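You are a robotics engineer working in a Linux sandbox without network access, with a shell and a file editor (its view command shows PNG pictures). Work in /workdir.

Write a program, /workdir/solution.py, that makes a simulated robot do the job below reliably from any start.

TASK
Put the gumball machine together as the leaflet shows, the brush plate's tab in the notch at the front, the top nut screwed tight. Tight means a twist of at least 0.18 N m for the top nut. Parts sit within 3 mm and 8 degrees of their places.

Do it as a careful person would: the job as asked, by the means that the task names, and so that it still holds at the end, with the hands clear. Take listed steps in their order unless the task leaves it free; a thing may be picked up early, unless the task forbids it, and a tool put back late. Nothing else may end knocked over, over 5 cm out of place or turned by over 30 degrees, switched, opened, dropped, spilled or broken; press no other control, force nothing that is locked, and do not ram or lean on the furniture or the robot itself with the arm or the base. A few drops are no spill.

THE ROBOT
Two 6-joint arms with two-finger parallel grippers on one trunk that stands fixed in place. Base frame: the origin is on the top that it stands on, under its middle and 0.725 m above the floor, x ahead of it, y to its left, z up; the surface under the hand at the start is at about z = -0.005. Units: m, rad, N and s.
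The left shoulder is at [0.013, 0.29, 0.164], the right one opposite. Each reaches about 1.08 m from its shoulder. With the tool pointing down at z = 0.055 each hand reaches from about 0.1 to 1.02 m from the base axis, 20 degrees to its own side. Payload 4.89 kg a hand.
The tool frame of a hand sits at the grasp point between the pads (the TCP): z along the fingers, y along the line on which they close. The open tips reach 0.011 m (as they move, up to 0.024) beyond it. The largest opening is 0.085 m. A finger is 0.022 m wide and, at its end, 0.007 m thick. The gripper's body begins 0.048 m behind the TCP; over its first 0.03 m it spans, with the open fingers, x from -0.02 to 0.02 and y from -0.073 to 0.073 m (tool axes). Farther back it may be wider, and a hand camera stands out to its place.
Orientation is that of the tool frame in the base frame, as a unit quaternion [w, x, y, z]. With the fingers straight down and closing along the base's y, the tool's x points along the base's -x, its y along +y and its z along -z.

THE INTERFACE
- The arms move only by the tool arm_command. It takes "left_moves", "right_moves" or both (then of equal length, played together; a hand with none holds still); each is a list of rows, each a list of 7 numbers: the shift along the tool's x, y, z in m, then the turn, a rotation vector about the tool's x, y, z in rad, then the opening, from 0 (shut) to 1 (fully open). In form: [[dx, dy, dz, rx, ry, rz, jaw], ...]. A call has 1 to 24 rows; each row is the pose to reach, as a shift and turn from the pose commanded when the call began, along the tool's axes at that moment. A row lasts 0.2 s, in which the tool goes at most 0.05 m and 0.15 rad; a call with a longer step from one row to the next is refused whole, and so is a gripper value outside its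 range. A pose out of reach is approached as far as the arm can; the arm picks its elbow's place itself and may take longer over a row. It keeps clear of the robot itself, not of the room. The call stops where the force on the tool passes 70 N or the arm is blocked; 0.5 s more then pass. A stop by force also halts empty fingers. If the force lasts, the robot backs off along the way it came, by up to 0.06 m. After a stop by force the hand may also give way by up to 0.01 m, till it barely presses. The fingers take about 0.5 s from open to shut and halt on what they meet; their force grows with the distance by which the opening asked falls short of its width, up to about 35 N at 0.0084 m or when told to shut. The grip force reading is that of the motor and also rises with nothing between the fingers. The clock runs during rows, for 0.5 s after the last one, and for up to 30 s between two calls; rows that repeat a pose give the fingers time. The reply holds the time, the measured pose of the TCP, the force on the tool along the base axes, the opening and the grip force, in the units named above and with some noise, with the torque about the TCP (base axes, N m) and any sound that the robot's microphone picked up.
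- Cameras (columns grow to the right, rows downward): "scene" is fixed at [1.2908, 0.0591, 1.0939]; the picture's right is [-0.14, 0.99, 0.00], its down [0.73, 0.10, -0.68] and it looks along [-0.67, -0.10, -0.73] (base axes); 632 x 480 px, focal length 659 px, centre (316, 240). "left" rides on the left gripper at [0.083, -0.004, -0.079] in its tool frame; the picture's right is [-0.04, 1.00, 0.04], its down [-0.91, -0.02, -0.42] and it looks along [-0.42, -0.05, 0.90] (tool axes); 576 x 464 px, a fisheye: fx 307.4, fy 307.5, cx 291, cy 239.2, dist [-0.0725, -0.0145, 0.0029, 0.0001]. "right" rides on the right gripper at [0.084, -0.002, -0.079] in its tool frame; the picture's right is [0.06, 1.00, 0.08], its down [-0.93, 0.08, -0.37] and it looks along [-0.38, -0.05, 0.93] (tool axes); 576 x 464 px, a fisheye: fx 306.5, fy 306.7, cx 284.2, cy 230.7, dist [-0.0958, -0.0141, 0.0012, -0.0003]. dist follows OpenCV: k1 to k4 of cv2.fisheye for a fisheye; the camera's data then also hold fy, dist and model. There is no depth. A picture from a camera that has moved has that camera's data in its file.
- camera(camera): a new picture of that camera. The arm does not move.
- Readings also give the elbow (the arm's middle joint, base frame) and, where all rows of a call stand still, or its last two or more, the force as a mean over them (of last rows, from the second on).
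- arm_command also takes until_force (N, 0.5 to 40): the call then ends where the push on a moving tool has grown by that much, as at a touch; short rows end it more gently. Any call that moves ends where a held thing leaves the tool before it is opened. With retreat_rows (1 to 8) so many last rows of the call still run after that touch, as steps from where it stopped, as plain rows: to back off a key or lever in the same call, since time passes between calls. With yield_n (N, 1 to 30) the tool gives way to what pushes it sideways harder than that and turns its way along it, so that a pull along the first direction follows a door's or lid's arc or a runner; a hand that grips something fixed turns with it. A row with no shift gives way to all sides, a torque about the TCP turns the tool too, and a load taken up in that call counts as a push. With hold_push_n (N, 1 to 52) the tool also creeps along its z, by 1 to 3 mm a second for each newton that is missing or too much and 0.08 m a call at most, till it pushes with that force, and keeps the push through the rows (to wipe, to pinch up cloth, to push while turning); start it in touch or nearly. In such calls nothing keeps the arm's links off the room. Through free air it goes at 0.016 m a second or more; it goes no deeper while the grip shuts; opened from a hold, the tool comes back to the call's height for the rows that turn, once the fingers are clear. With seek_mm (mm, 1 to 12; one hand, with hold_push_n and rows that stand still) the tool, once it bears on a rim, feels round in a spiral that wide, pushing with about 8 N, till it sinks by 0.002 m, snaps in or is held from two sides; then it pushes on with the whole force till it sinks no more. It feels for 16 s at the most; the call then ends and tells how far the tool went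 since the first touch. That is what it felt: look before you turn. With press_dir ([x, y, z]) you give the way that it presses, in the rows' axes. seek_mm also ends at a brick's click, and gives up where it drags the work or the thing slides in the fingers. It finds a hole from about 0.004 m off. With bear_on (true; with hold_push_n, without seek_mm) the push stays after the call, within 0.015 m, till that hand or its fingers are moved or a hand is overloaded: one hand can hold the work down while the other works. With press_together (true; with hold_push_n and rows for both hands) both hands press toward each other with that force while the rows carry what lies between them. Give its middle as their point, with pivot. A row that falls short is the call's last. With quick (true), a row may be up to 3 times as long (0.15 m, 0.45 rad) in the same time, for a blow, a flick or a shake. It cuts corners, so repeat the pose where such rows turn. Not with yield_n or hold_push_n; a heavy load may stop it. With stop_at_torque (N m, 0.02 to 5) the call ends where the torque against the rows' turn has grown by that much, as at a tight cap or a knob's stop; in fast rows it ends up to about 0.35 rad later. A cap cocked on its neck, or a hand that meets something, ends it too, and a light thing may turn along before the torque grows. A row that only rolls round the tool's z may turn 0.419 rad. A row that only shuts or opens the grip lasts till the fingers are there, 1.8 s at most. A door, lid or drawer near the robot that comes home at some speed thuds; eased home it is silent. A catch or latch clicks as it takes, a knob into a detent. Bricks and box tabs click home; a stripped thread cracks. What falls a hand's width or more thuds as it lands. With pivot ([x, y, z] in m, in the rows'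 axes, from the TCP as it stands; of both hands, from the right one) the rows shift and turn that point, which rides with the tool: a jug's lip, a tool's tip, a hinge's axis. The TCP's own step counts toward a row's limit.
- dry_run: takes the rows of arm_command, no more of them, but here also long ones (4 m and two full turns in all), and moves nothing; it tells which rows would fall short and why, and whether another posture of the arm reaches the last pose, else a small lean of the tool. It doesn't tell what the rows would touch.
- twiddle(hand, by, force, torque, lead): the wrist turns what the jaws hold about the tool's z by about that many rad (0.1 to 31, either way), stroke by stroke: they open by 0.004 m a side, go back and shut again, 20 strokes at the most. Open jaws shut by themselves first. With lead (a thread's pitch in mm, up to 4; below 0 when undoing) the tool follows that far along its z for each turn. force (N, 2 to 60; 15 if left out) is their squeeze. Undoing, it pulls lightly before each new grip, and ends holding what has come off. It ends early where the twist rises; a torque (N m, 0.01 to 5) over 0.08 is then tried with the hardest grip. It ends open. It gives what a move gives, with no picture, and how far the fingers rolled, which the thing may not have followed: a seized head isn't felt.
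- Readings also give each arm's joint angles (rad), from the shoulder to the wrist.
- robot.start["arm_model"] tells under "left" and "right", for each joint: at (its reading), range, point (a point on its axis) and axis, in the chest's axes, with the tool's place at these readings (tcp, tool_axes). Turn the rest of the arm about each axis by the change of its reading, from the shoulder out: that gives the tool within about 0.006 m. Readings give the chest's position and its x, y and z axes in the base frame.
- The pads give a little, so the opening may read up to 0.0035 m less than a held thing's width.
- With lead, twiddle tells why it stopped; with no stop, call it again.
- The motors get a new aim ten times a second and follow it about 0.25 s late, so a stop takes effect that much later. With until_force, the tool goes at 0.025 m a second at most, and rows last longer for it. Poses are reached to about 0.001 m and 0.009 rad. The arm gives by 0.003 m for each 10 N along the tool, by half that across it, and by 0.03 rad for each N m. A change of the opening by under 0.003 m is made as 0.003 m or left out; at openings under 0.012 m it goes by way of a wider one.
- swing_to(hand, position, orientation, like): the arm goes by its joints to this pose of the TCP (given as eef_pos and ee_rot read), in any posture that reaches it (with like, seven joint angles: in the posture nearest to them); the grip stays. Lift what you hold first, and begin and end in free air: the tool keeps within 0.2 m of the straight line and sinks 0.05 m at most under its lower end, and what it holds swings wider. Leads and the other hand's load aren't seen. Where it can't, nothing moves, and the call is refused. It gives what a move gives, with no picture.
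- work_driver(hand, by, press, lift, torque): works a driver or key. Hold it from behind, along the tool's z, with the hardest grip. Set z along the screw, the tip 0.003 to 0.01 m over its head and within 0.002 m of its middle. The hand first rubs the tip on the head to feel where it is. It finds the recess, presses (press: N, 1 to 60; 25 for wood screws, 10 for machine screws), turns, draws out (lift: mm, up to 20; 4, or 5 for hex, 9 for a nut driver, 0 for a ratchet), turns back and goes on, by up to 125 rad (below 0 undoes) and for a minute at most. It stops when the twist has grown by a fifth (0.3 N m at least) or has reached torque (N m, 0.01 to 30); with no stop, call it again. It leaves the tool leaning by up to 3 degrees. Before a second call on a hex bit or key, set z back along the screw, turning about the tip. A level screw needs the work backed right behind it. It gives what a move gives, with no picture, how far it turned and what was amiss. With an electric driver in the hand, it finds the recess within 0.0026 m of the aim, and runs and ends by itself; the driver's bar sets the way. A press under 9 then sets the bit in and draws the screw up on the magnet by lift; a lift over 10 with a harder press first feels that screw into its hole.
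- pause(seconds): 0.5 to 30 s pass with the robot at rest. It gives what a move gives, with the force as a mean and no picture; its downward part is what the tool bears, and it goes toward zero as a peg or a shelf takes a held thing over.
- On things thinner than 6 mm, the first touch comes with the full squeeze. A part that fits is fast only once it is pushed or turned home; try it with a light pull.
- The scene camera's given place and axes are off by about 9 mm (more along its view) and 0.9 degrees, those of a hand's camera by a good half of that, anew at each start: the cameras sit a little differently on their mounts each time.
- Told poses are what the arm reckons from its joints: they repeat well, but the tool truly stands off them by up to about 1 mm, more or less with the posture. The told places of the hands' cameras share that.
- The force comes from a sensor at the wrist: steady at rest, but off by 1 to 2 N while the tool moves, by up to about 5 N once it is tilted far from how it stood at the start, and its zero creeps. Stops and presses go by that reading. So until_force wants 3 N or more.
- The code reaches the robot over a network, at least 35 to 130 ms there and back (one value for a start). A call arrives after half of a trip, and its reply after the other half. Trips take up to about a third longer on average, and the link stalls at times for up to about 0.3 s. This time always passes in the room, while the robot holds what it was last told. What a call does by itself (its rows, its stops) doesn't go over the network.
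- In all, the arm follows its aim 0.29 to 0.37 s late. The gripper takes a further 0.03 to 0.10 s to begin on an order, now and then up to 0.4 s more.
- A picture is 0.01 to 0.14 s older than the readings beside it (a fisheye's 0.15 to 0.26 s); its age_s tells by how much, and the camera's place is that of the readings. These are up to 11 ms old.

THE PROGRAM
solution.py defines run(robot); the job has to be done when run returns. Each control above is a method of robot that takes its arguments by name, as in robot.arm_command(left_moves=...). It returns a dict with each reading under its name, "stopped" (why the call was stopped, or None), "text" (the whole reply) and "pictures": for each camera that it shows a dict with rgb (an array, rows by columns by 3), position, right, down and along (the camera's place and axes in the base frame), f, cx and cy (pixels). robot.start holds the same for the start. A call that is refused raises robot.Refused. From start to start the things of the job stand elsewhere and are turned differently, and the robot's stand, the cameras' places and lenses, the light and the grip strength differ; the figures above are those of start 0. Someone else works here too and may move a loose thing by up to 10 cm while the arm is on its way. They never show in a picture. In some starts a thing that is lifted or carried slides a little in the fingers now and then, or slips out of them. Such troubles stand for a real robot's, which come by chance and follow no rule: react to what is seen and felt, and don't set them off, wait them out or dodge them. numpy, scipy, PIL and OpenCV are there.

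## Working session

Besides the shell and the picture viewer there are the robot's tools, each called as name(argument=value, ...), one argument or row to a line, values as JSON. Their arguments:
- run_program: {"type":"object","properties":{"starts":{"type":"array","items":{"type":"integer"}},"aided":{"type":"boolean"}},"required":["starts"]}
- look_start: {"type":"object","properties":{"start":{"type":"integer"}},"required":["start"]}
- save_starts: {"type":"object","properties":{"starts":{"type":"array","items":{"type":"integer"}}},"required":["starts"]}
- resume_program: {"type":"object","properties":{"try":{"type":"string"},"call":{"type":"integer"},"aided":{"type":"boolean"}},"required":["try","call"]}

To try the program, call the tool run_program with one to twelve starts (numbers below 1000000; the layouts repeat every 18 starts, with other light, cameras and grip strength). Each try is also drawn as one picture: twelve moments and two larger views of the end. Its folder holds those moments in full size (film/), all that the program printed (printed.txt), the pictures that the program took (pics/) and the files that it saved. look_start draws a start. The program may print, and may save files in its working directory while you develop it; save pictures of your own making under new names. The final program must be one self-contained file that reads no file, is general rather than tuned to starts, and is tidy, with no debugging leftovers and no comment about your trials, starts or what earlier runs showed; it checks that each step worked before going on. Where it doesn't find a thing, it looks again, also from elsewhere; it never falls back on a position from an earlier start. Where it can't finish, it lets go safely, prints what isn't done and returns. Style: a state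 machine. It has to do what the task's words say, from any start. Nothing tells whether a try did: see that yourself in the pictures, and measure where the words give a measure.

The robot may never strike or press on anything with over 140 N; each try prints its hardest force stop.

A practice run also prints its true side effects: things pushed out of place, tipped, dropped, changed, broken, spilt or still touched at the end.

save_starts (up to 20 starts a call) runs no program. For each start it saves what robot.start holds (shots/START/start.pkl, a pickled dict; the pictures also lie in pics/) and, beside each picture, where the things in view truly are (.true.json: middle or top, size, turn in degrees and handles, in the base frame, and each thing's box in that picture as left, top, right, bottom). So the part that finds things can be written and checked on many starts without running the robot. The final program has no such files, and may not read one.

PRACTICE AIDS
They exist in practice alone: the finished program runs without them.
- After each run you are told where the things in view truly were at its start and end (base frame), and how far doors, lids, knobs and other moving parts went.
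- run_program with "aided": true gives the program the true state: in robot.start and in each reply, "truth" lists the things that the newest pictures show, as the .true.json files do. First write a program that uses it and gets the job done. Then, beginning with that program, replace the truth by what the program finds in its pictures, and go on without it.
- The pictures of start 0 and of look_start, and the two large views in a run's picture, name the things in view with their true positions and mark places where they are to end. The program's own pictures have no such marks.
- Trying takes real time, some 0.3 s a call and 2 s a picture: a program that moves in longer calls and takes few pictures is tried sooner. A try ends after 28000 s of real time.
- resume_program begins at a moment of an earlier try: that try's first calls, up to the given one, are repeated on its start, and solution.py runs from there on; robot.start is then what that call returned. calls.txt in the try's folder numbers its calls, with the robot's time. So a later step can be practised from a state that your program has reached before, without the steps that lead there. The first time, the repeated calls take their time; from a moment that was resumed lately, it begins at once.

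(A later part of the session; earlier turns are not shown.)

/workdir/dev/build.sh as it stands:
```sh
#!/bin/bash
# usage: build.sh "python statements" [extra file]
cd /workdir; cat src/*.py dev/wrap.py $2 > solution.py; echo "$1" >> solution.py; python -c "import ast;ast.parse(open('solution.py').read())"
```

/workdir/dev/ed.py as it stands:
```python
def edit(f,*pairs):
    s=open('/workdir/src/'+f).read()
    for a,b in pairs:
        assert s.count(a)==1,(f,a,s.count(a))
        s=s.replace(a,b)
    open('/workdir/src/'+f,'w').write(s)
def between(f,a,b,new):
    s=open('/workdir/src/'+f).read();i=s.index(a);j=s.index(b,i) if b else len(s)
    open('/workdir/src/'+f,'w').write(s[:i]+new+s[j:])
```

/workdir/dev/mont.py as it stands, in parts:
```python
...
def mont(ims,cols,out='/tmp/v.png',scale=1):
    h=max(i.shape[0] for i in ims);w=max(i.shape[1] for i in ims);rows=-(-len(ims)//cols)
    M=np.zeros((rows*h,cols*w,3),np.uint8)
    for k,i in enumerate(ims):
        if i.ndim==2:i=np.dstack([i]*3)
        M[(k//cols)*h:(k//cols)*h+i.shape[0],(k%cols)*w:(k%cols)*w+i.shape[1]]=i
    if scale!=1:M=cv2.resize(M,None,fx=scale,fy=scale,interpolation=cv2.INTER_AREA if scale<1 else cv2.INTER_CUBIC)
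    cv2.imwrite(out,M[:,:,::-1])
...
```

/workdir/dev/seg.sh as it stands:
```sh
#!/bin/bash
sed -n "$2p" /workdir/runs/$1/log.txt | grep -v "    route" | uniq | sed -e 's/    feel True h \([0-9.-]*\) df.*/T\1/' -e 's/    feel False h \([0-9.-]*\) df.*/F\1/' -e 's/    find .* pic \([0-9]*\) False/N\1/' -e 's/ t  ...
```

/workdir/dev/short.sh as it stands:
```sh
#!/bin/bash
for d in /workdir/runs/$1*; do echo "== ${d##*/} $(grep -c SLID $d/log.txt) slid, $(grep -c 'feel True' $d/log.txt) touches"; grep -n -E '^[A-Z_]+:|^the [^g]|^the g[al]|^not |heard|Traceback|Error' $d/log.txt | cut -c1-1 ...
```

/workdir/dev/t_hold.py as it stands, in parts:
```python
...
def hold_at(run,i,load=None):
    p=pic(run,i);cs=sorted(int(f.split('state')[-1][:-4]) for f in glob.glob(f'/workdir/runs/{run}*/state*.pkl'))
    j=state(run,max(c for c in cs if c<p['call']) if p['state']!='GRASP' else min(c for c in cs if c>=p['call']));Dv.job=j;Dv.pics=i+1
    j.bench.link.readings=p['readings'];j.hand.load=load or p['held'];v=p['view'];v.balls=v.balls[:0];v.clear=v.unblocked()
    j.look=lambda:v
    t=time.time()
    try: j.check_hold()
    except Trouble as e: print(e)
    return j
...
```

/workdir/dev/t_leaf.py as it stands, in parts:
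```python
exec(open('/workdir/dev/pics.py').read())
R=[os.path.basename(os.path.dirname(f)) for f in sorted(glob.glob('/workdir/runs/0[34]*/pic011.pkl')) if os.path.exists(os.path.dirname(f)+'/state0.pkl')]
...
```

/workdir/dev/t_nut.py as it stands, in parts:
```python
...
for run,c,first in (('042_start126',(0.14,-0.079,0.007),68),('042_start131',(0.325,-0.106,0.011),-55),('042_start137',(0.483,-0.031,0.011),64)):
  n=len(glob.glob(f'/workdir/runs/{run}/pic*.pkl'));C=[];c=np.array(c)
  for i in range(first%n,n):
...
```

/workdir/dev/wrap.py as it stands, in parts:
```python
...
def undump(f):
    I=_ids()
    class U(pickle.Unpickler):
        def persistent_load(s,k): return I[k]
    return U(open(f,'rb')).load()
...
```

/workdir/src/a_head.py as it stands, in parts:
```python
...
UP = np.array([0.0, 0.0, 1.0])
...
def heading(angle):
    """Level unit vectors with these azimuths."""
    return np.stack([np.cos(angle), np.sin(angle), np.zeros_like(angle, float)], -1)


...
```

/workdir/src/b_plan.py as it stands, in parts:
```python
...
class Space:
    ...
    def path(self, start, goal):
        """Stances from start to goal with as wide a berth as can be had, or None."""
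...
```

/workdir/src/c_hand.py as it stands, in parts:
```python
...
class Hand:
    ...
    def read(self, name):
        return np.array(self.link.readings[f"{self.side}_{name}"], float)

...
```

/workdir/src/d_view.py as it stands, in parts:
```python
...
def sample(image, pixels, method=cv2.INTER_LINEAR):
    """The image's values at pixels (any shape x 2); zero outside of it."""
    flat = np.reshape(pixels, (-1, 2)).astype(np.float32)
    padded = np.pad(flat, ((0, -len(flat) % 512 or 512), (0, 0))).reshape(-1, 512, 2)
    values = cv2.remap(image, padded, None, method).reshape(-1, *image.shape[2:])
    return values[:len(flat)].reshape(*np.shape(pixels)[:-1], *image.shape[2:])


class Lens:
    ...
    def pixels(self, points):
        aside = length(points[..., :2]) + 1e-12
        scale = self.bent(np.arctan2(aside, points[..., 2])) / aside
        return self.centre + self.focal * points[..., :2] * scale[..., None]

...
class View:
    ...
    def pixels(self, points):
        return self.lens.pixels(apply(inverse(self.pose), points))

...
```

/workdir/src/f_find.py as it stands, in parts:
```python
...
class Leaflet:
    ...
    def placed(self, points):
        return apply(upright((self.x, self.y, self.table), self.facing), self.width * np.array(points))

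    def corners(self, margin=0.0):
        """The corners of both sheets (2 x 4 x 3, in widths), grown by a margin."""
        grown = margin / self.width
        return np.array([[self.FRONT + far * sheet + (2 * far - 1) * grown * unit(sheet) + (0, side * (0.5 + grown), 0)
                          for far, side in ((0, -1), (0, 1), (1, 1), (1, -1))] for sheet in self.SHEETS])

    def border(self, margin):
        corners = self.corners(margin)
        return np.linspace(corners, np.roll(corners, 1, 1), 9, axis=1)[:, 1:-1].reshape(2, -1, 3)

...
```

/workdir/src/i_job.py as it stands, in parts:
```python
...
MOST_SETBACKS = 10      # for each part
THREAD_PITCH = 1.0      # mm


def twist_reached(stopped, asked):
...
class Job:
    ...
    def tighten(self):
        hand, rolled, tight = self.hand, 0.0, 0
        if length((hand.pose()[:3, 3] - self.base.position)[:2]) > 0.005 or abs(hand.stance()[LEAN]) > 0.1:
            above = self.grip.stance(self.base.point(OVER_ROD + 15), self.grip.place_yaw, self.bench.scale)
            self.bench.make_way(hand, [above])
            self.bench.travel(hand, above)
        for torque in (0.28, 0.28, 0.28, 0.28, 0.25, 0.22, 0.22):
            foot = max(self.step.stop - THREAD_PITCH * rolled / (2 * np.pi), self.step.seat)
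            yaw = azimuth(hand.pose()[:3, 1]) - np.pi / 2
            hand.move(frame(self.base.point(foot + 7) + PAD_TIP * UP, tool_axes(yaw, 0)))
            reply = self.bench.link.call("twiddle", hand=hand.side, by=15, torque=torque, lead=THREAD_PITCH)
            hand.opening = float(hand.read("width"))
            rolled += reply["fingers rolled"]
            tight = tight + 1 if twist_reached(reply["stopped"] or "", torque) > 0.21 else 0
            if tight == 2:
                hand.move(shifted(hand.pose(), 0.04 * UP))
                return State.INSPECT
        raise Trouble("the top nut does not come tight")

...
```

View /tmp/v.png

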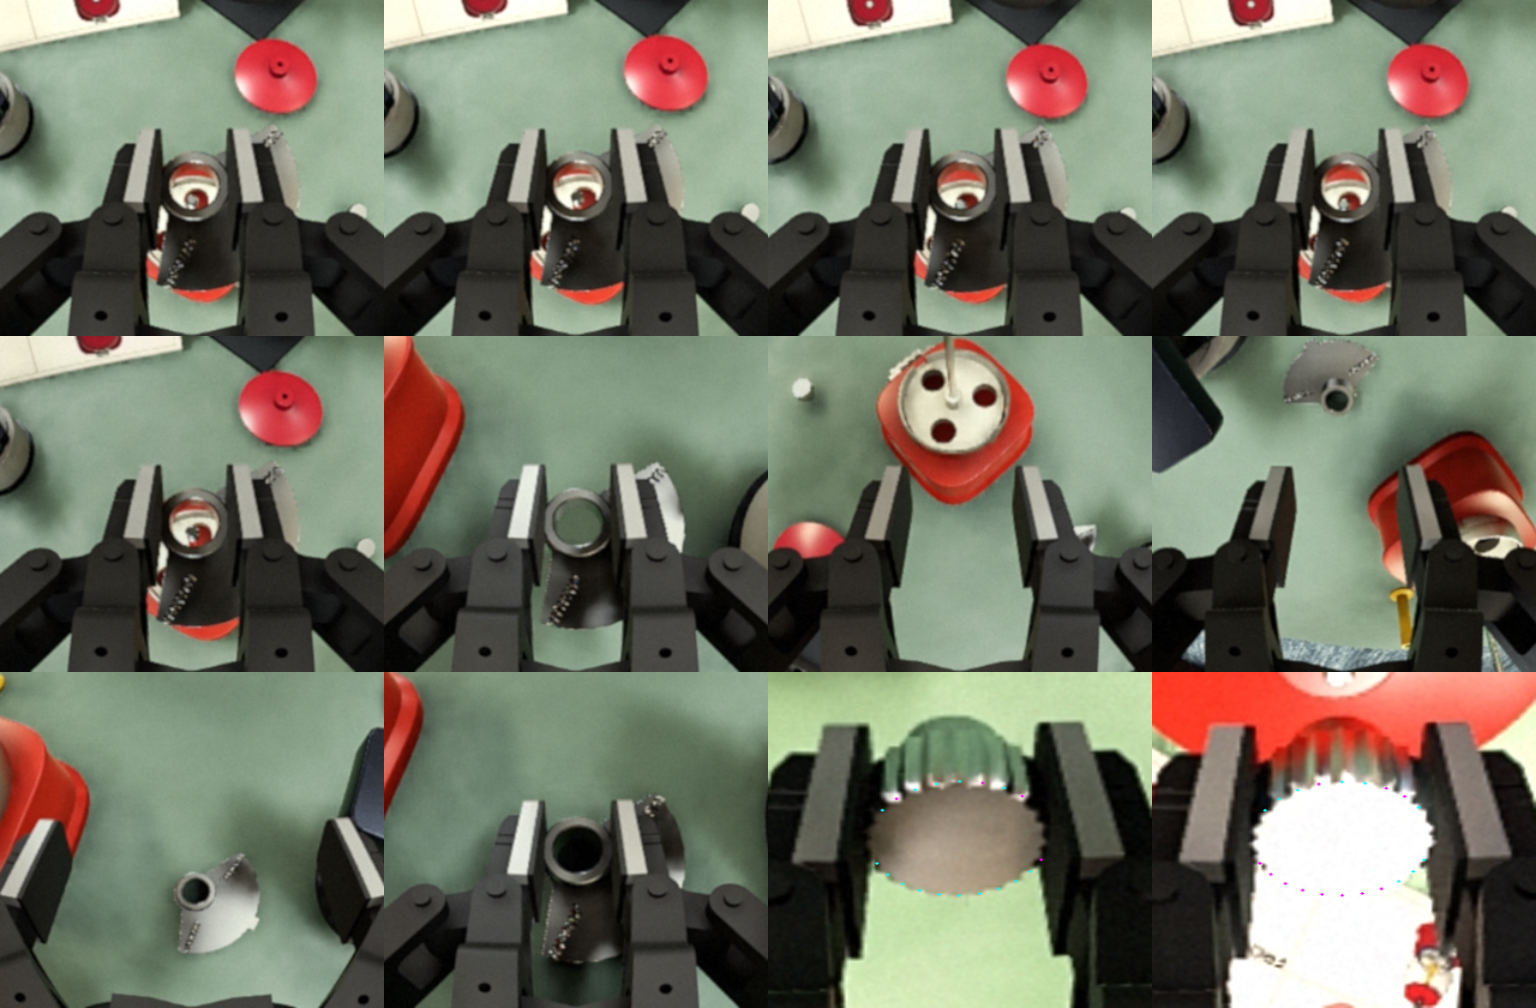

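```bash
cd /workdir && cat > /tmp/e1.py <<'EOF'
exec(open('/workdir/dev/ed.py').read())
edit('i_job.py',
("for torque in (0.28, 0.28, 0.28, 0.28, 0.25, 0.22, 0.22):","for torque in TORQUES:"),
("""torque) > 0.21 else 0""","""torque) >= min(torque, 0.22) else 0"""),
("""THREAD_PITCH = 1.0      # mm
""","""THREAD_PITCH = 1.0      # mm
TORQUES = (0.28, 0.28, 0.28, 0.28, 0.25, 0.22, 0.22, 0.2, 0.19, 0.19)   # N m; weak fingers slip at the higher ones
"""))
EOF
python /tmp/e1.py; cat > /tmp/t.py <<'EOF'
exec(open('/workdir/dev/pics.py').read())
out=[];seen=set()
for d in sorted(glob.glob('/workdir/runs/04[45]*')+glob.glob('/workdir/runs/063*')):
    run=os.path.basename(d);c=sorted(int(f.split('state')[-1][:-4]) for f in glob.glob(d+'/state*.pkl'))[1]
    j=undump(f'{d}/state{c}.pkl')[0];best=(0,)
    for f in sorted(glob.glob(d+'/pic*.pkl'))[:16]:
        v=undump(f)['view']
        for l in j.bench.leaflets:
            C=l.placed(l.corners()[0]);P=l.placed([l.border(-i)[0] for i in (0.01,.05,.1)]).reshape(-1,3)
            if (v.eye-C[0])@(heading(l.facing)*.866+.5*UP)<0: continue
            s=np.mean(sample(v.clear,v.pixels(P),cv2.INTER_NEAREST)>0)**4*cv2.contourArea(np.float32(v.pixels(C)))
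            if s>best[0]: best=(s,v,C)
    if len(best)>1:
        _,v,C=best;u,w=np.meshgrid(np.linspace(0,1,380),np.linspace(1,0,270));px=np.float32(v.pixels(C[0]+u[...,None]*(C[1]-C[0])+w[...,None]*(C[3]-C[0])))
        im=cv2.remap(v.rgb,px[...,0],px[...,1],cv2.INTER_CUBIC);cv2.putText(im,run[-3:],(330,16),0,.6,(255,0,255),2);out.append(im)
mont(out,5,scale=1)
EOF
rm -f /tmp/v.png; python /tmp/t.py
```

```text
(no output)
```

View /tmp/v.png

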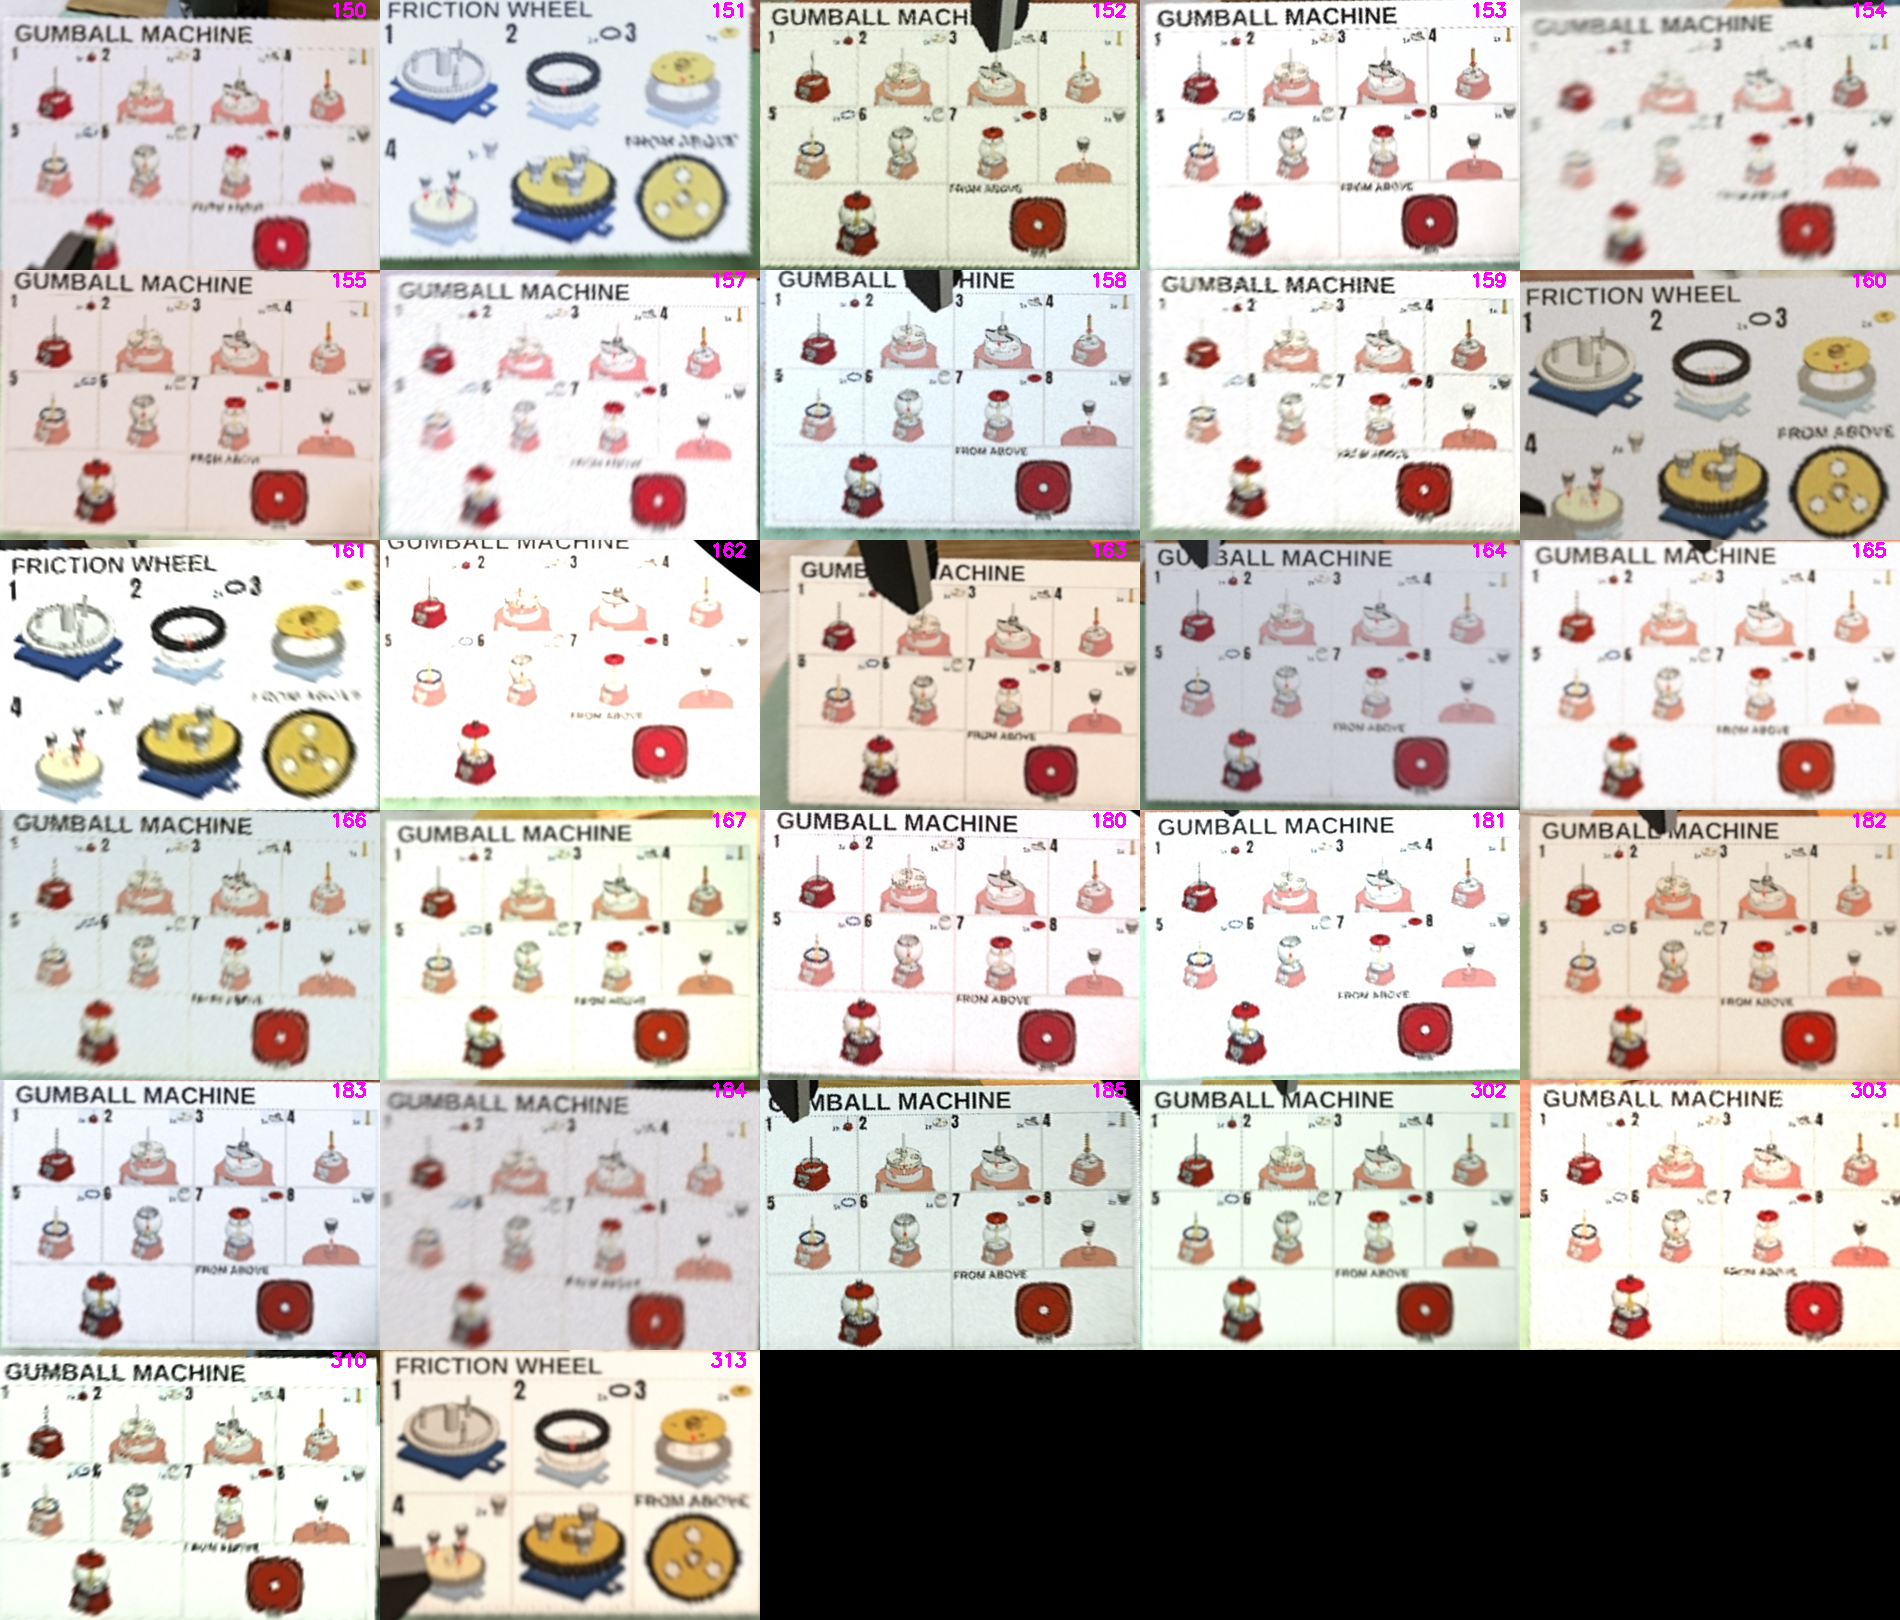

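```bash
cd /workdir && dev/build.sh ""
```

```text
(no output)
```

run_program(
  starts=[401,402,403,404,405,406,407,408,409,410,411,412],
  aided=true,
)

```text
start 401: the program ran to its end; ended at 1010 s after 474 calls; force stops 0; side effects: none; picture: runs/064_start401/film.png
truly, at the start (base frame, m): candy wheel middle [0.668, -0.478, 0.012], turned 141.0 degrees; brush plate middle [0.293, -0.071, 0.007], turned 40.0 degrees; rod sleeve middle [0.536, 0.017, 0.038], turned 91.0 degrees; gasket middle [0.685, -0.123, 0.002], turned -39.0 degrees; globe middle [0.151, 0.11, 0.056], turned 91.0 degrees; gumball machine lid middle [0.537, -0.339, 0.014], turned 11.0 degrees; top nut middle [0.251, -0.171, 0.01], turned 138.0 degrees; leaflet middle [0.376, -0.553, 0.137], turned 146.0 degrees; gumball machine base middle [0.393, -0.158, 0.111], turned 164.0 degrees
truly, at the end (base frame, m): candy wheel middle [0.392, -0.163, 0.082], turned 169.0 degrees; brush plate middle [0.395, -0.149, 0.088], turned 164.0 degrees; rod sleeve middle [0.392, -0.164, 0.136], turned 76.0 degrees; gasket middle [0.392, -0.163, 0.072], turned -38.0 degrees; globe middle [0.392, -0.164, 0.133], turned 48.0 degrees; gumball machine lid middle [0.392, -0.164, 0.198], turned 36.0 degrees; top nut middle [0.392, -0.163, 0.225], turned 42.0 degrees; leaflet middle [-0.395, 0.054, 0.137], turned 140.0 degrees

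start 402: the program ran to its end; ended at 1034 s after 435 calls; force stops 0; side effects: none; picture: runs/064_start402/film.png
truly, at the start (base frame, m): candy wheel middle [0.766, -0.24, 0.008], turned 168.0 degrees; brush plate middle [0.643, 0.028, 0.003], turned -16.0 degrees; rod sleeve middle [0.777, -0.092, 0.034], turned 170.0 degrees; gasket middle [0.573, -0.559, -0.002], turned 88.0 degrees; globe middle [0.666, 0.158, 0.052], turned -12.0 degrees; gumball machine lid middle [0.606, -0.377, 0.01], turned 14.0 degrees; top nut middle [0.443, -0.095, 0.006], turned 174.0 degrees; thumb nut middle [0.512, 0.372, 0.008], turned -56.0 degrees; scrap tray middle [0.664, 0.387, 0.006], turned 75.0 degrees; thumb nut middle [0.523, 0.438, 0.008], turned 44.0 degrees; gumball machine base middle [0.623, -0.177, 0.108], turned 103.0 degrees; leaflet middle [0.291, -0.401, 0.123], turned 91.0 degrees
truly, at the end (base frame, m): candy wheel middle [0.617, -0.178, 0.078], turned -135.0 degrees; brush plate middle [0.632, -0.174, 0.085], turned 106.0 degrees; rod sleeve middle [0.617, -0.178, 0.133], turned 163.0 degrees; gasket middle [0.617, -0.178, 0.069], turned 106.0 degrees; globe middle [0.617, -0.178, 0.13], turned -43.0 degrees; gumball machine lid middle [0.618, -0.178, 0.196], turned 54.0 degrees; top nut middle [0.617, -0.178, 0.223], turned -151.0 degrees; leaflet middle [0.291, -0.401, 0.123], turned 91.0 degrees

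start 403: the program ran to its end; ended at 1244 s after 542 calls; force stops 0; side effects: none; picture: runs/064_start403/film.png
truly, at the start (base frame, m): candy wheel middle [0.471, 0.114, 0.008], turned -160.0 degrees; brush plate middle [0.107, 0.06, 0.003], turned -89.0 degrees; rod sleeve middle [0.38, -0.009, 0.034], turned -150.0 degrees; gasket middle [-0.02, -0.168, -0.002], turned -37.0 degrees; globe middle [0.569, 0.221, 0.051], turned -57.0 degrees; gumball machine lid middle [0.207, 0.298, 0.01], turned 108.0 degrees; top nut middle [0.388, 0.221, 0.006], turned -72.0 degrees; thumb nut middle [0.528, 0.587, 0.008], turned -75.0 degrees; scrap tray middle [0.639, 0.536, 0.007], turned 38.0 degrees; thumb nut middle [0.573, 0.626, 0.008], turned -80.0 degrees
truly, at the end (base frame, m): candy wheel middle [0.269, 0.092, 0.078], turned -139.0 degrees; brush plate middle [0.283, 0.095, 0.084], turned 101.0 degrees; rod sleeve middle [0.268, 0.093, 0.132], turned -132.0 degrees; gasket middle [0.269, 0.092, 0.068], turned -45.0 degrees; globe middle [0.269, 0.093, 0.128], turned -50.0 degrees; gumball machine lid middle [0.269, 0.092, 0.194], turned 94.0 degrees; top nut middle [0.268, 0.092, 0.221], turned -176.0 degrees

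start 404: the program ran to its end; ended at 843 s after 360 calls; force stops 0; side effects: none; picture: runs/064_start404/film.png
truly, at the start (base frame, m): candy wheel middle [0.16, 0.651, 0.004], turned -121.0 degrees; brush plate middle [0.198, 0.315, -0.001], turned -176.0 degrees; rod sleeve middle [0.257, 0.852, 0.031], turned -130.0 degrees; gasket middle [0.159, 0.846, -0.006], turned -106.0 degrees; globe middle [0.158, 0.148, 0.049], turned -172.0 degrees; gumball machine lid middle [0.34, 0.686, 0.006], turned 154.0 degrees; top nut middle [0.342, 0.241, 0.002], turned 68.0 degrees; leaflet middle [0.568, 0.791, 0.122], turned -104.0 degrees; thumb nut middle [0.404, -0.049, 0.004], turned 157.0 degrees; thumb nut middle [0.415, -0.099, 0.004], turned -180.0 degrees; thumb nut middle [0.406, -0.164, 0.004], turned 179.0 degrees; scrap tray middle [0.241, -0.058, 0.004], turned -83.0 degrees; leaflet middle [0.593, -0.246, 0.122], turned -91.0 degrees
truly, at the end (base frame, m): candy wheel middle [0.264, 0.474, 0.077], turned -111.0 degrees; brush plate middle [0.25, 0.48, 0.083], turned -112.0 degrees; rod sleeve middle [0.264, 0.474, 0.133], turned -160.0 degrees; gasket middle [0.295, 0.639, 0.003], turned 138.0 degrees; globe middle [0.158, 0.148, 0.049], turned -172.0 degrees; gumball machine lid middle [0.341, 0.687, 0.006], turned 153.0 degrees; top nut middle [0.342, 0.241, 0.002], turned 68.0 degrees; gumball machine base middle [0.258, 0.476, 0.107], turned -112.0 degrees

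start 405: the program ran to its end; ended at 955 s after 400 calls; force stops 0; side effects: none; picture: runs/064_start405/film.png
truly, at the start (base frame, m): candy wheel middle [0.321, -0.019, 0.006], turned -38.0 degrees; brush plate middle [0.539, -0.08, 0.0], turned 128.0 degrees; rod sleeve middle [0.531, -0.503, 0.035], turned 107.0 degrees; gasket middle [0.701, -0.483, -0.005], turned 106.0 degrees; globe middle [0.203, 0.046, 0.054], turned 154.0 degrees; gumball machine lid middle [0.552, -0.335, 0.008], turned -60.0 degrees; top nut middle [0.26, -0.27, 0.004], turned 37.0 degrees; leaflet middle [0.394, -0.552, 0.118], turned 133.0 degrees; gumball machine base middle [0.408, -0.214, 0.115], turned 140.0 degrees
truly, at the end (base frame, m): candy wheel middle [0.403, -0.219, 0.083], turned -98.0 degrees; brush plate middle [0.414, -0.207, 0.089], turned 136.0 degrees; rod sleeve middle [0.404, -0.219, 0.142], turned 143.0 degrees; gasket middle [0.405, -0.219, 0.072], turned 47.0 degrees; globe middle [0.404, -0.219, 0.139], turned 112.0 degrees; gumball machine lid middle [0.405, -0.219, 0.211], turned -46.0 degrees; top nut middle [0.404, -0.219, 0.241], turned -63.0 degrees; leaflet middle [-0.346, 0.085, 0.118], turned 133.0 degrees; scrap tray middle [0.071, 0.189, 0.004], turned 122.0 degrees

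start 406: the program ran to its end; ended at 1413 s after 475 calls; force stops 0; side effects: none; picture: runs/064_start406/film.png
truly, at the start (base frame, m): candy wheel middle [0.824, -0.325, 0.015], turned -128.0 degrees; brush plate middle [0.696, 0.003, 0.009], turned -176.0 degrees; rod sleeve middle [0.416, -0.477, 0.045], turned -154.0 degrees; gasket middle [0.637, -0.533, 0.004], turned -130.0 degrees; globe middle [0.738, 0.166, 0.065], turned 2.0 degrees; gumball machine lid middle [0.581, -0.351, 0.017], turned -46.0 degrees; top nut middle [0.466, 0.051, 0.013], turned -118.0 degrees; leaflet middle [0.274, -0.419, 0.135], turned 86.0 degrees; gumball machine base middle [0.623, -0.164, 0.129], turned 32.0 degrees; thumb nut middle [0.502, 0.376, 0.013], turned -6.0 degrees
truly, at the end (base frame, m):

start 407: the program ran to its end; ended at 969 s after 400 calls; force stops 0; side effects: none; picture: runs/064_start407/film.png
truly, at the start (base frame, m): candy wheel middle [0.785, -0.389, 0.013], turned 82.0 degrees; brush plate middle [0.716, -0.132, 0.007], turned 140.0 degrees; rod sleeve middle [0.678, -0.449, 0.041], turned -48.0 degrees; gasket middle [0.583, -0.579, 0.002], turned -88.0 degrees; globe middle [0.623, 0.093, 0.06], turned 6.0 degrees; gumball machine lid middle [0.539, -0.447, 0.015], turned 3.0 degrees; top nut middle [0.619, -0.14, 0.011], turned 78.0 degrees; gumball machine base middle [0.598, -0.25, 0.121], turned 89.0 degrees; thumb nut middle [0.502, 0.285, 0.012], turned 11.0 degrees; leaflet middle [0.288, -0.438, 0.133], turned 94.0 degrees
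truly, at the end (base frame, m): candy wheel middle [0.592, -0.249, 0.089], turned -30.0 degrees; brush plate middle [0.609, -0.251, 0.096], turned 88.0 degrees; rod sleeve middle [0.592, -0.249, 0.149], turned -70.0 degrees; gasket middle [0.593, -0.249, 0.079], turned -66.0 degrees; globe middle [0.591, -0.249, 0.145], turned -34.0 degrees; gumball machine lid middle [0.592, -0.249, 0.217], turned 23.0 degrees; top nut middle [0.591, -0.249, 0.247], turned -93.0 degrees; leaflet middle [0.288, -0.438, 0.133], turned 94.0 degrees; gumball machine base middle [0.598, -0.25, 0.121], turned 89.0 degrees

start 408: the program ran to its end; ended at 990 s after 452 calls; force stops 0; side effects: none; picture: runs/064_start408/film.png
truly, at the start (base frame, m): candy wheel middle [0.253, 0.481, 0.013], turned 106.0 degrees; brush plate middle [0.22, 0.116, 0.008], turned -93.0 degrees; rod sleeve middle [0.359, 0.407, 0.04], turned 86.0 degrees; gasket middle [0.245, 0.655, 0.003], turned -143.0 degrees; globe middle [0.198, -0.024, 0.057], turned 178.0 degrees; gumball machine lid middle [0.42, 0.256, 0.015], turned 175.0 degrees; top nut middle [0.318, 0.195, 0.011], turned -151.0 degrees; leaflet middle [0.562, 0.599, 0.141], turned -85.0 degrees; gumball machine base middle [0.274, 0.303, 0.114], turned -79.0 degrees; thumb nut middle [0.411, -0.24, 0.012], turned 148.0 degrees; thumb nut middle [0.43, -0.293, 0.012], turned -171.0 degrees
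truly, at the end (base frame, m): candy wheel middle [0.28, 0.304, 0.085], turned 50.0 degrees; brush plate middle [0.264, 0.301, 0.091], turned -81.0 degrees; rod sleeve middle [0.28, 0.303, 0.14], turned 70.0 degrees; gasket middle [0.28, 0.305, 0.075], turned 150.0 degrees; globe middle [0.28, 0.303, 0.137], turned -114.0 degrees; gumball machine lid middle [0.281, 0.304, 0.204], turned -178.0 degrees; top nut middle [0.28, 0.304, 0.231], turned 112.0 degrees

start 409: the program ran to its end; ended at 972 s after 436 calls; force stops 0; side effects: none; picture: runs/064_start409/film.png
truly, at the start (base frame, m): candy wheel middle [0.84, -0.054, 0.011], turned -133.0 degrees; brush plate middle [0.806, 0.057, 0.006], turned -89.0 degrees; rod sleeve middle [0.821, -0.338, 0.037], turned 127.0 degrees; gasket middle [0.727, -0.433, 0.001], turned 24.0 degrees; globe middle [0.634, 0.244, 0.055], turned 49.0 degrees; gumball machine lid middle [0.613, -0.285, 0.013], turned -1.0 degrees; top nut middle [0.642, 0.066, 0.009], turned 135.0 degrees; leaflet middle [0.403, -0.401, 0.132], turned 92.0 degrees; gumball machine base middle [0.653, -0.078, 0.111], turned 82.0 degrees
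truly, at the end (base frame, m): candy wheel middle [0.649, -0.078, 0.082], turned -157.0 degrees; brush plate middle [0.663, -0.08, 0.088], turned 84.0 degrees; rod sleeve middle [0.649, -0.078, 0.136], turned 148.0 degrees; gasket middle [0.649, -0.077, 0.072], turned 53.0 degrees; globe middle [0.649, -0.077, 0.133], turned 26.0 degrees; gumball machine lid middle [0.649, -0.077, 0.2], turned 21.0 degrees; top nut middle [0.648, -0.078, 0.227], turned 176.0 degrees; leaflet middle [0.403, -0.401, 0.132], turned 92.0 degrees

start 410: the program ran to its end; ended at 836 s after 339 calls; force stops 0; side effects: none; picture: runs/064_start410/film.png
truly, at the start (base frame, m): candy wheel middle [0.132, -0.277, 0.008], turned 150.0 degrees; brush plate middle [0.231, -0.104, 0.002], turned 4.0 degrees; rod sleeve middle [0.258, -0.392, 0.037], turned 134.0 degrees; gasket middle [0.413, -0.405, -0.003], turned 110.0 degrees; globe middle [0.175, 0.106, 0.056], turned 54.0 degrees; gumball machine lid middle [0.565, -0.251, 0.01], turned -44.0 degrees; top nut middle [0.149, -0.125, 0.006], turned 37.0 degrees; leaflet middle [0.272, -0.649, 0.132], turned 132.0 degrees; gumball machine base middle [0.321, -0.209, 0.118], turned 130.0 degrees
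truly, at the end (base frame, m): candy wheel middle [0.317, -0.213, 0.085], turned 10.0 degrees; brush plate middle [0.33, -0.201, 0.092], turned 129.0 degrees; rod sleeve middle [0.317, -0.213, 0.145], turned 179.0 degrees; gasket middle [0.315, -0.212, 0.074], turned 141.0 degrees; globe middle [0.317, -0.213, 0.142], turned 1.0 degrees; gumball machine lid middle [0.316, -0.212, 0.215], turned -36.0 degrees; top nut middle [0.316, -0.213, 0.245], turned -157.0 degrees

start 411: the program ran to its end; ended at 1027 s after 430 calls; force stops 0; side effects: none; picture: runs/064_start411/film.png
truly, at the start (base frame, m): candy wheel middle [0.435, 0.321, 0.011], turned -13.0 degrees; brush plate middle [0.187, 0.288, 0.005], turned -14.0 degrees; rod sleeve middle [0.295, 0.557, 0.04], turned 67.0 degrees; gasket middle [0.397, 0.773, 0.0], turned -30.0 degrees; globe middle [0.282, 0.103, 0.059], turned -64.0 degrees; gumball machine lid middle [0.451, 0.548, 0.013], turned 163.0 degrees; top nut middle [0.424, 0.236, 0.009], turned 136.0 degrees; thumb nut middle [0.417, -0.15, 0.009], turned -151.0 degrees; scrap tray middle [0.279, -0.144, 0.008], turned -100.0 degrees; thumb nut middle [0.398, -0.195, 0.009], turned -155.0 degrees
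truly, at the end (base frame, m): candy wheel middle [0.313, 0.413, 0.089], turned 9.0 degrees; brush plate middle [0.297, 0.42, 0.096], turned -115.0 degrees; rod sleeve middle [0.313, 0.413, 0.149], turned 34.0 degrees; gasket middle [0.312, 0.413, 0.078], turned -52.0 degrees; globe middle [0.312, 0.413, 0.146], turned -4.0 degrees; gumball machine lid middle [0.313, 0.412, 0.219], turned 150.0 degrees; top nut middle [0.313, 0.413, 0.249], turned 76.0 degrees; gumball machine base middle [0.307, 0.416, 0.121], turned -115.0 degrees; scrap tray middle [0.279, -0.144, 0.008], turned -100.0 degrees

start 412: the program ran to its end; ended at 790 s after 332 calls; force stops 0; side effects: none; picture: runs/064_start412/film.png
truly, at the start (base frame, m): candy wheel middle [0.376, -0.098, 0.009], turned -7.0 degrees; brush plate middle [0.398, 0.164, 0.004], turned 96.0 degrees; rod sleeve middle [0.367, -0.206, 0.035], turned 161.0 degrees; gasket middle [0.037, -0.227, 0.0], turned -45.0 degrees; globe middle [0.446, 0.365, 0.052], turned 10.0 degrees; gumball machine lid middle [0.136, -0.067, 0.011], turned -130.0 degrees; top nut middle [0.294, 0.284, 0.008], turned -19.0 degrees; thumb nut middle [0.492, 0.564, 0.009], turned -38.0 degrees; scrap tray middle [0.608, 0.502, 0.009], turned 51.0 degrees; thumb nut middle [0.533, 0.607, 0.009], turned -83.0 degrees; thumb nut middle [0.571, 0.662, 0.009], turned -35.0 degrees
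truly, at the end (base frame, m): candy wheel middle [0.273, 0.067, 0.079], turned 24.0 degrees; brush plate middle [0.278, 0.054, 0.085], turned 24.0 degrees; rod sleeve middle [0.273, 0.068, 0.132], turned -161.0 degrees; gasket middle [0.273, 0.069, 0.069], turned -63.0 degrees; globe middle [0.272, 0.068, 0.129], turned 2.0 degrees; gumball machine lid middle [0.272, 0.068, 0.194], turned -115.0 degrees; top nut middle [0.273, 0.068, 0.221], turned -54.0 degrees; gumball machine base middle [0.275, 0.063, 0.108], turned 24.0 degrees; leaflet middle [-0.176, 0.061, 0.132], turned 51.0 degrees
```

```bash
cd /workdir && dev/short.sh 064; tail -qn1 runs/064*/log.txt | sort | uniq -c
```

```text
== 064_start401 2 slid, 69 touches
180:the top nut is not where it was
212:SCREW: the top nut did not catch its thread
== 064_start402 4 slid, 20 touches
10:GRASP: the candy wheel slipped out of the fingers
67:GRASP: the brush plate slipped out of the fingers
== 064_start403 5 slid, 81 touches
200:LOWER: the top nut does not go down to its seat
240:LOWER: the top nut does not go down to its seat
== 064_start404 0 slid, 6 touches
91:    ! 170 heard: thud
93:AIM: the gasket slipped out of the fingers
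100:PINCH: the fingers did not close on the gasket
123:SEEK: not found: gasket
146:SEEK: not found: gasket
153:PINCH: the fingers did not close on the gasket
176:SEEK: not found: gasket
180:not fitted: gasket, globe, lid, top nut
== 064_start405 1 slid, 33 touches
98:GRASP: the fingers did not close on the gasket
== 064_start406 4 slid, 10 touches
12:    ! 46 heard: thud
14:SET_DOWN: the candy wheel slipped out of the fingers
153:AIM: the globe does not show in the fingers
157:    ! 292 heard: thud
159:SET_DOWN: the globe slipped out of the fingers
172:APPROACH: no free way for the right arm
190:SET_DOWN: the globe slipped out of the fingers
211:SEEK: not found: globe
232:SEEK: not found: globe
259:SEEK: not found: globe
261:not fitted: globe, lid, top nut
== 064_start407 1 slid, 19 touches
== 064_start408 0 slid, 58 touches
132:the globe is not where it was
== 064_start409 1 slid, 57 touches
86:LOWER: the brush plate does not go down to its seat
== 064_start410 0 slid, 13 touches
== 064_start411 4 slid, 17 touches
33:the brush plate is not where it was
177:the top nut is not where it was
200:GRASP: the top nut has slid in the fingers
== 064_start412 0 slid, 14 touches
      1 not fitted: gasket, globe, lid, top nut
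      1 not fitted: globe, lid, top nut
     10 the gumball machine is put together
```

```bash
cd /workdir && dev/seg.sh 064_start404 78,180; dev/seg.sh 064_start406 138,215
```

```text
[call 152] 2 NEXT
[call 152] 3 CHOOSE
    grip left (56, 2) -1 yaws 7 360 room 35 
[call 152] 3 APPROACH
    fit gasket pic 49 agree 1.00 seen 0.70 shift [0.3 0.6 0. ] yaw 0.0 true-est [-1.  0. -1.] tall +0
    fit gasket pic 50 agree 1.00 seen 0.74 shift [0.  0.1 0. ] yaw 0.0 true-est [-1.  0. -1.] tall +0
[call 156] 3 GRASP
    fit gasket pic 51 agree 0.93 seen 0.63 shift [0.  0.3 0. ] yaw 0.0 true-est [-2. -0. -1.] tall +0
    hold pic 52 agree 0.85 free 0.88 slide [-0.  -0.4 -0.1] turn [ 0.  0. -0.] true-est [-2.  0. -2.] tall +0
[call 164] 3 CARRY
[call 166] 3 AIM
    hold pic 53 agree 0.84 free 0.87 slide [0.3 0.1 0.4] turn [ 0.  0. -0.] true-est [-1.  1. -1.] tall +0
    ! 170 heard: thud
    ! 170 stopped in row 5 (left hand): the held thing left the tool; the commanded pose is now the measured one
AIM: the gasket slipped out of the fingers
[call 170] 3 RECOVER
[call 174] 3 SEEK
    fit base pic 56 agree 0.71 seen 1.86 shift [-0.6  0.4  0. ] yaw 0.1 true-est [ 0. -0. -1.] tall +1 yaw 0
N56 
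[call 178] 3 PINCH
F45.5 
PINCH: the fingers did not close on the gasket
[call 184] 3 RECOVER
[call 189] 3 SEEK
    fit base pic 58 agree 0.79 seen 1.80 shift [ 0.3 -1.   0. ] yaw -0.1 true-est [-0.  1. -1.] tall +1 yaw 0
    find gasket pic 58 ('0.62', 0.0, array([ 0.2941,  0.6393, -0.0049]), array([0., 0., 1.]), 'true-est [ 1. -0.  8.] tall +20')
N60 N61 N62 N63 N64 N65 N66 N67 N68 N69 N70 N71 N72 N73 N74 N75 
SEEK: not found: gasket
[call 240] 3 RECOVER
[call 240] 3 SEEK
    fit base pic 77 agree 0.78 seen 2.00 shift [0.  0.5 0. ] yaw -0.0 true-est [-0.  0. -1.] tall +1 yaw 0
    find gasket pic 77 ('0.58', 0.0, array([ 0.2942,  0.639 , -0.0049]), array([0., 0., 1.]), 'true-est [1. 0. 8.] tall +20')
N79 N80 N81 N82 N83 N84 N85 N86 N87 N88 N89 N90 N91 N92 N93 N94 
SEEK: not found: gasket
[call 291] 3 RECOVER
[call 291] 3 SEEK
    fit base pic 96 agree 0.76 seen 2.00 shift [-0.1  0.2  0. ] yaw 0.1 true-est [-0.  0. -1.] tall +1 yaw 0
N96 
[call 296] 3 PINCH
F49.2 
PINCH: the fingers did not close on the gasket
[call 303] 3 RECOVER
[call 308] 3 SEEK
    fit base pic 98 agree 0.77 seen 1.81 shift [-0.  -0.6  0. ] yaw -0.0 true-est [-0.  1. -1.] tall +1 yaw 0
    find gasket pic 98 ('0.62', 0.0, array([ 0.294 ,  0.6393, -0.0049]), array([0., 0., 1.]), 'true-est [ 1. -0.  8.] tall +20')
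N100 N101 N102 N103 N104 N105 N106 N107 N108 N109 N110 N111 N112 N113 N114 N115 
SEEK: not found: gasket
[call 358] 3 RECOVER
[call 358] 3 SEEK
[call 358] 3 FINISH
not fitted: gasket, globe, lid, top nut

[call 269] 3 NEXT
[call 269] 4 CHOOSE
    grip right (42, -1) 1 yaws 128 472 room 35 
[call 269] 4 APPROACH
    fit globe pic 74 agree 0.64 seen 0.83 shift [-0.3  1.1  0. ] yaw 0.0 true-est [ 1. -1. -1.] tall -2
    fit globe pic 75 agree 0.66 seen 0.76 shift [0.3 0.2 0. ] yaw 0.0 true-est [ 1. -1. -1.] tall -2
[call 274] 4 GRASP
    fit globe pic 76 agree 0.59 seen 0.62 shift [-0.7  0.4  0. ] yaw 0.0 true-est [ 1. -1. -1.] tall +0
    hold pic 77 agree 0.63 free 0.69 slide [-0.  -0.  -0.8] turn [ 0.4 -0.2  0.4] true-est [ 0. -1. -1.] tall +2
[call 282] 4 CARRY
[call 284] 4 AIM
    hold pic 78 agree 0.50 free 0.51 slide [ 0.3  0.2 -0.3] turn [ 0.3 -0.3  0.3] true-est [ 1. -2. -1.] tall +2
    fit base pic 80 agree 0.62 seen 1.77 shift [-0.4  0.7  0.7] yaw -0.4 true-est [-0. -1. -1.] tall -1 yaw -1
    hold pic 81 agree 0.50 free 0.44 slide [0. 0. 0.] turn [0. 0. 0.] true-est [ -5.   2. -10.] tall +12
AIM: the globe does not show in the fingers
[call 291] 4 RECOVER
[call 291] 4 SET_DOWN
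    ! 292 heard: thud
    ! 292 stopped in row 21 (right hand): the held thing left the tool; the commanded pose is now the measured one
SET_DOWN: the globe slipped out of the fingers
[call 292] 4 RECOVER
[call 296] 4 SEEK
    fit base pic 83 agree 0.82 seen 2.00 shift [-0.  -0.4  0. ] yaw -0.9 true-est [-0. -1. -1.] tall -1 yaw 0
N83 N84 N85 
    find globe pic 86 ('0.67', 90, array([0.1548, 0.2663, 0.0762]), array([-0.9368,  0.1957,  0.2899]), 'true-est [ 1. -0. -0.] tall +113 yaw 15')
    find globe pic 88 ('0.56', 90, array([0.1544, 0.2658, 0.0762]), array([-0.9316,  0.2028,  0.3016]), 'true-est [ 2.  0. -0.] tall +113 yaw 7')
[call 313] 4 CHOOSE
    grip right (45, np.float64(-0.05634918610404682)) -1 yaws -12 315 room 49 [0.2744 0.2658]
[call 313] 4 APPROACH
APPROACH: no free way for the right arm
[call 313] 4 RECOVER
[call 313] 4 SEEK
    fit base pic 90 agree 0.81 seen 2.00 shift [-0.1  0.1  0. ] yaw 0.9 true-est [-0. -1. -1.] tall -1 yaw -1
N90 N91 
    find globe pic 92 ('0.51', 90, array([0.1558, 0.2661, 0.0762]), array([-0.9328,  0.1712,  0.3171]), 'true-est [ 0.  1. -0.] tall +114 yaw 25')
    find globe pic 94 ('0.57', 90, array([0.1545, 0.2668, 0.0762]), array([-0.9365,  0.1845,  0.2982]), 'true-est [ 1.  0. -0.] tall +114 yaw 7')
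[call 328] 4 CHOOSE
    grip left (52, np.float64(1.9554475428355182)) -1 yaws -11 15 room 20 [ 0.3443 -0.0644]
[call 328] 4 APPROACH
    fit globe pic 95 agree 0.70 seen 0.85 shift [2.2 2.5 0.6] yaw -10.1 true-est [-0.  0. -0.] tall +114 yaw 19
[call 332] 4 GRASP
[call 336] 4 STAND_UP
[call 337] 4 SET_DOWN
    ! 338 stopped in row 23 (left hand): the held thing left the tool; the commanded pose is now the measured one
SET_DOWN: the globe slipped out of the fingers
[call 338] 4 RECOVER
[call 342] 4 SEEK
    fit base pic 97 agree 0.75 seen 2.00 shift [ 0.1 -0.8  0. ] yaw -0.5 
N97 N98 N99 N100 N101 N102 N103 N104 N105 N106 N107 N108 N109 N110 N111 N112 
SEEK: not found: globe
[call 383] 4 RECOVER
[call 383] 4 SEEK
    fit base pic 114 agree 0.81 seen 2.00 shift [0.3 0.2 0. ] yaw 0.3 
N114 
```

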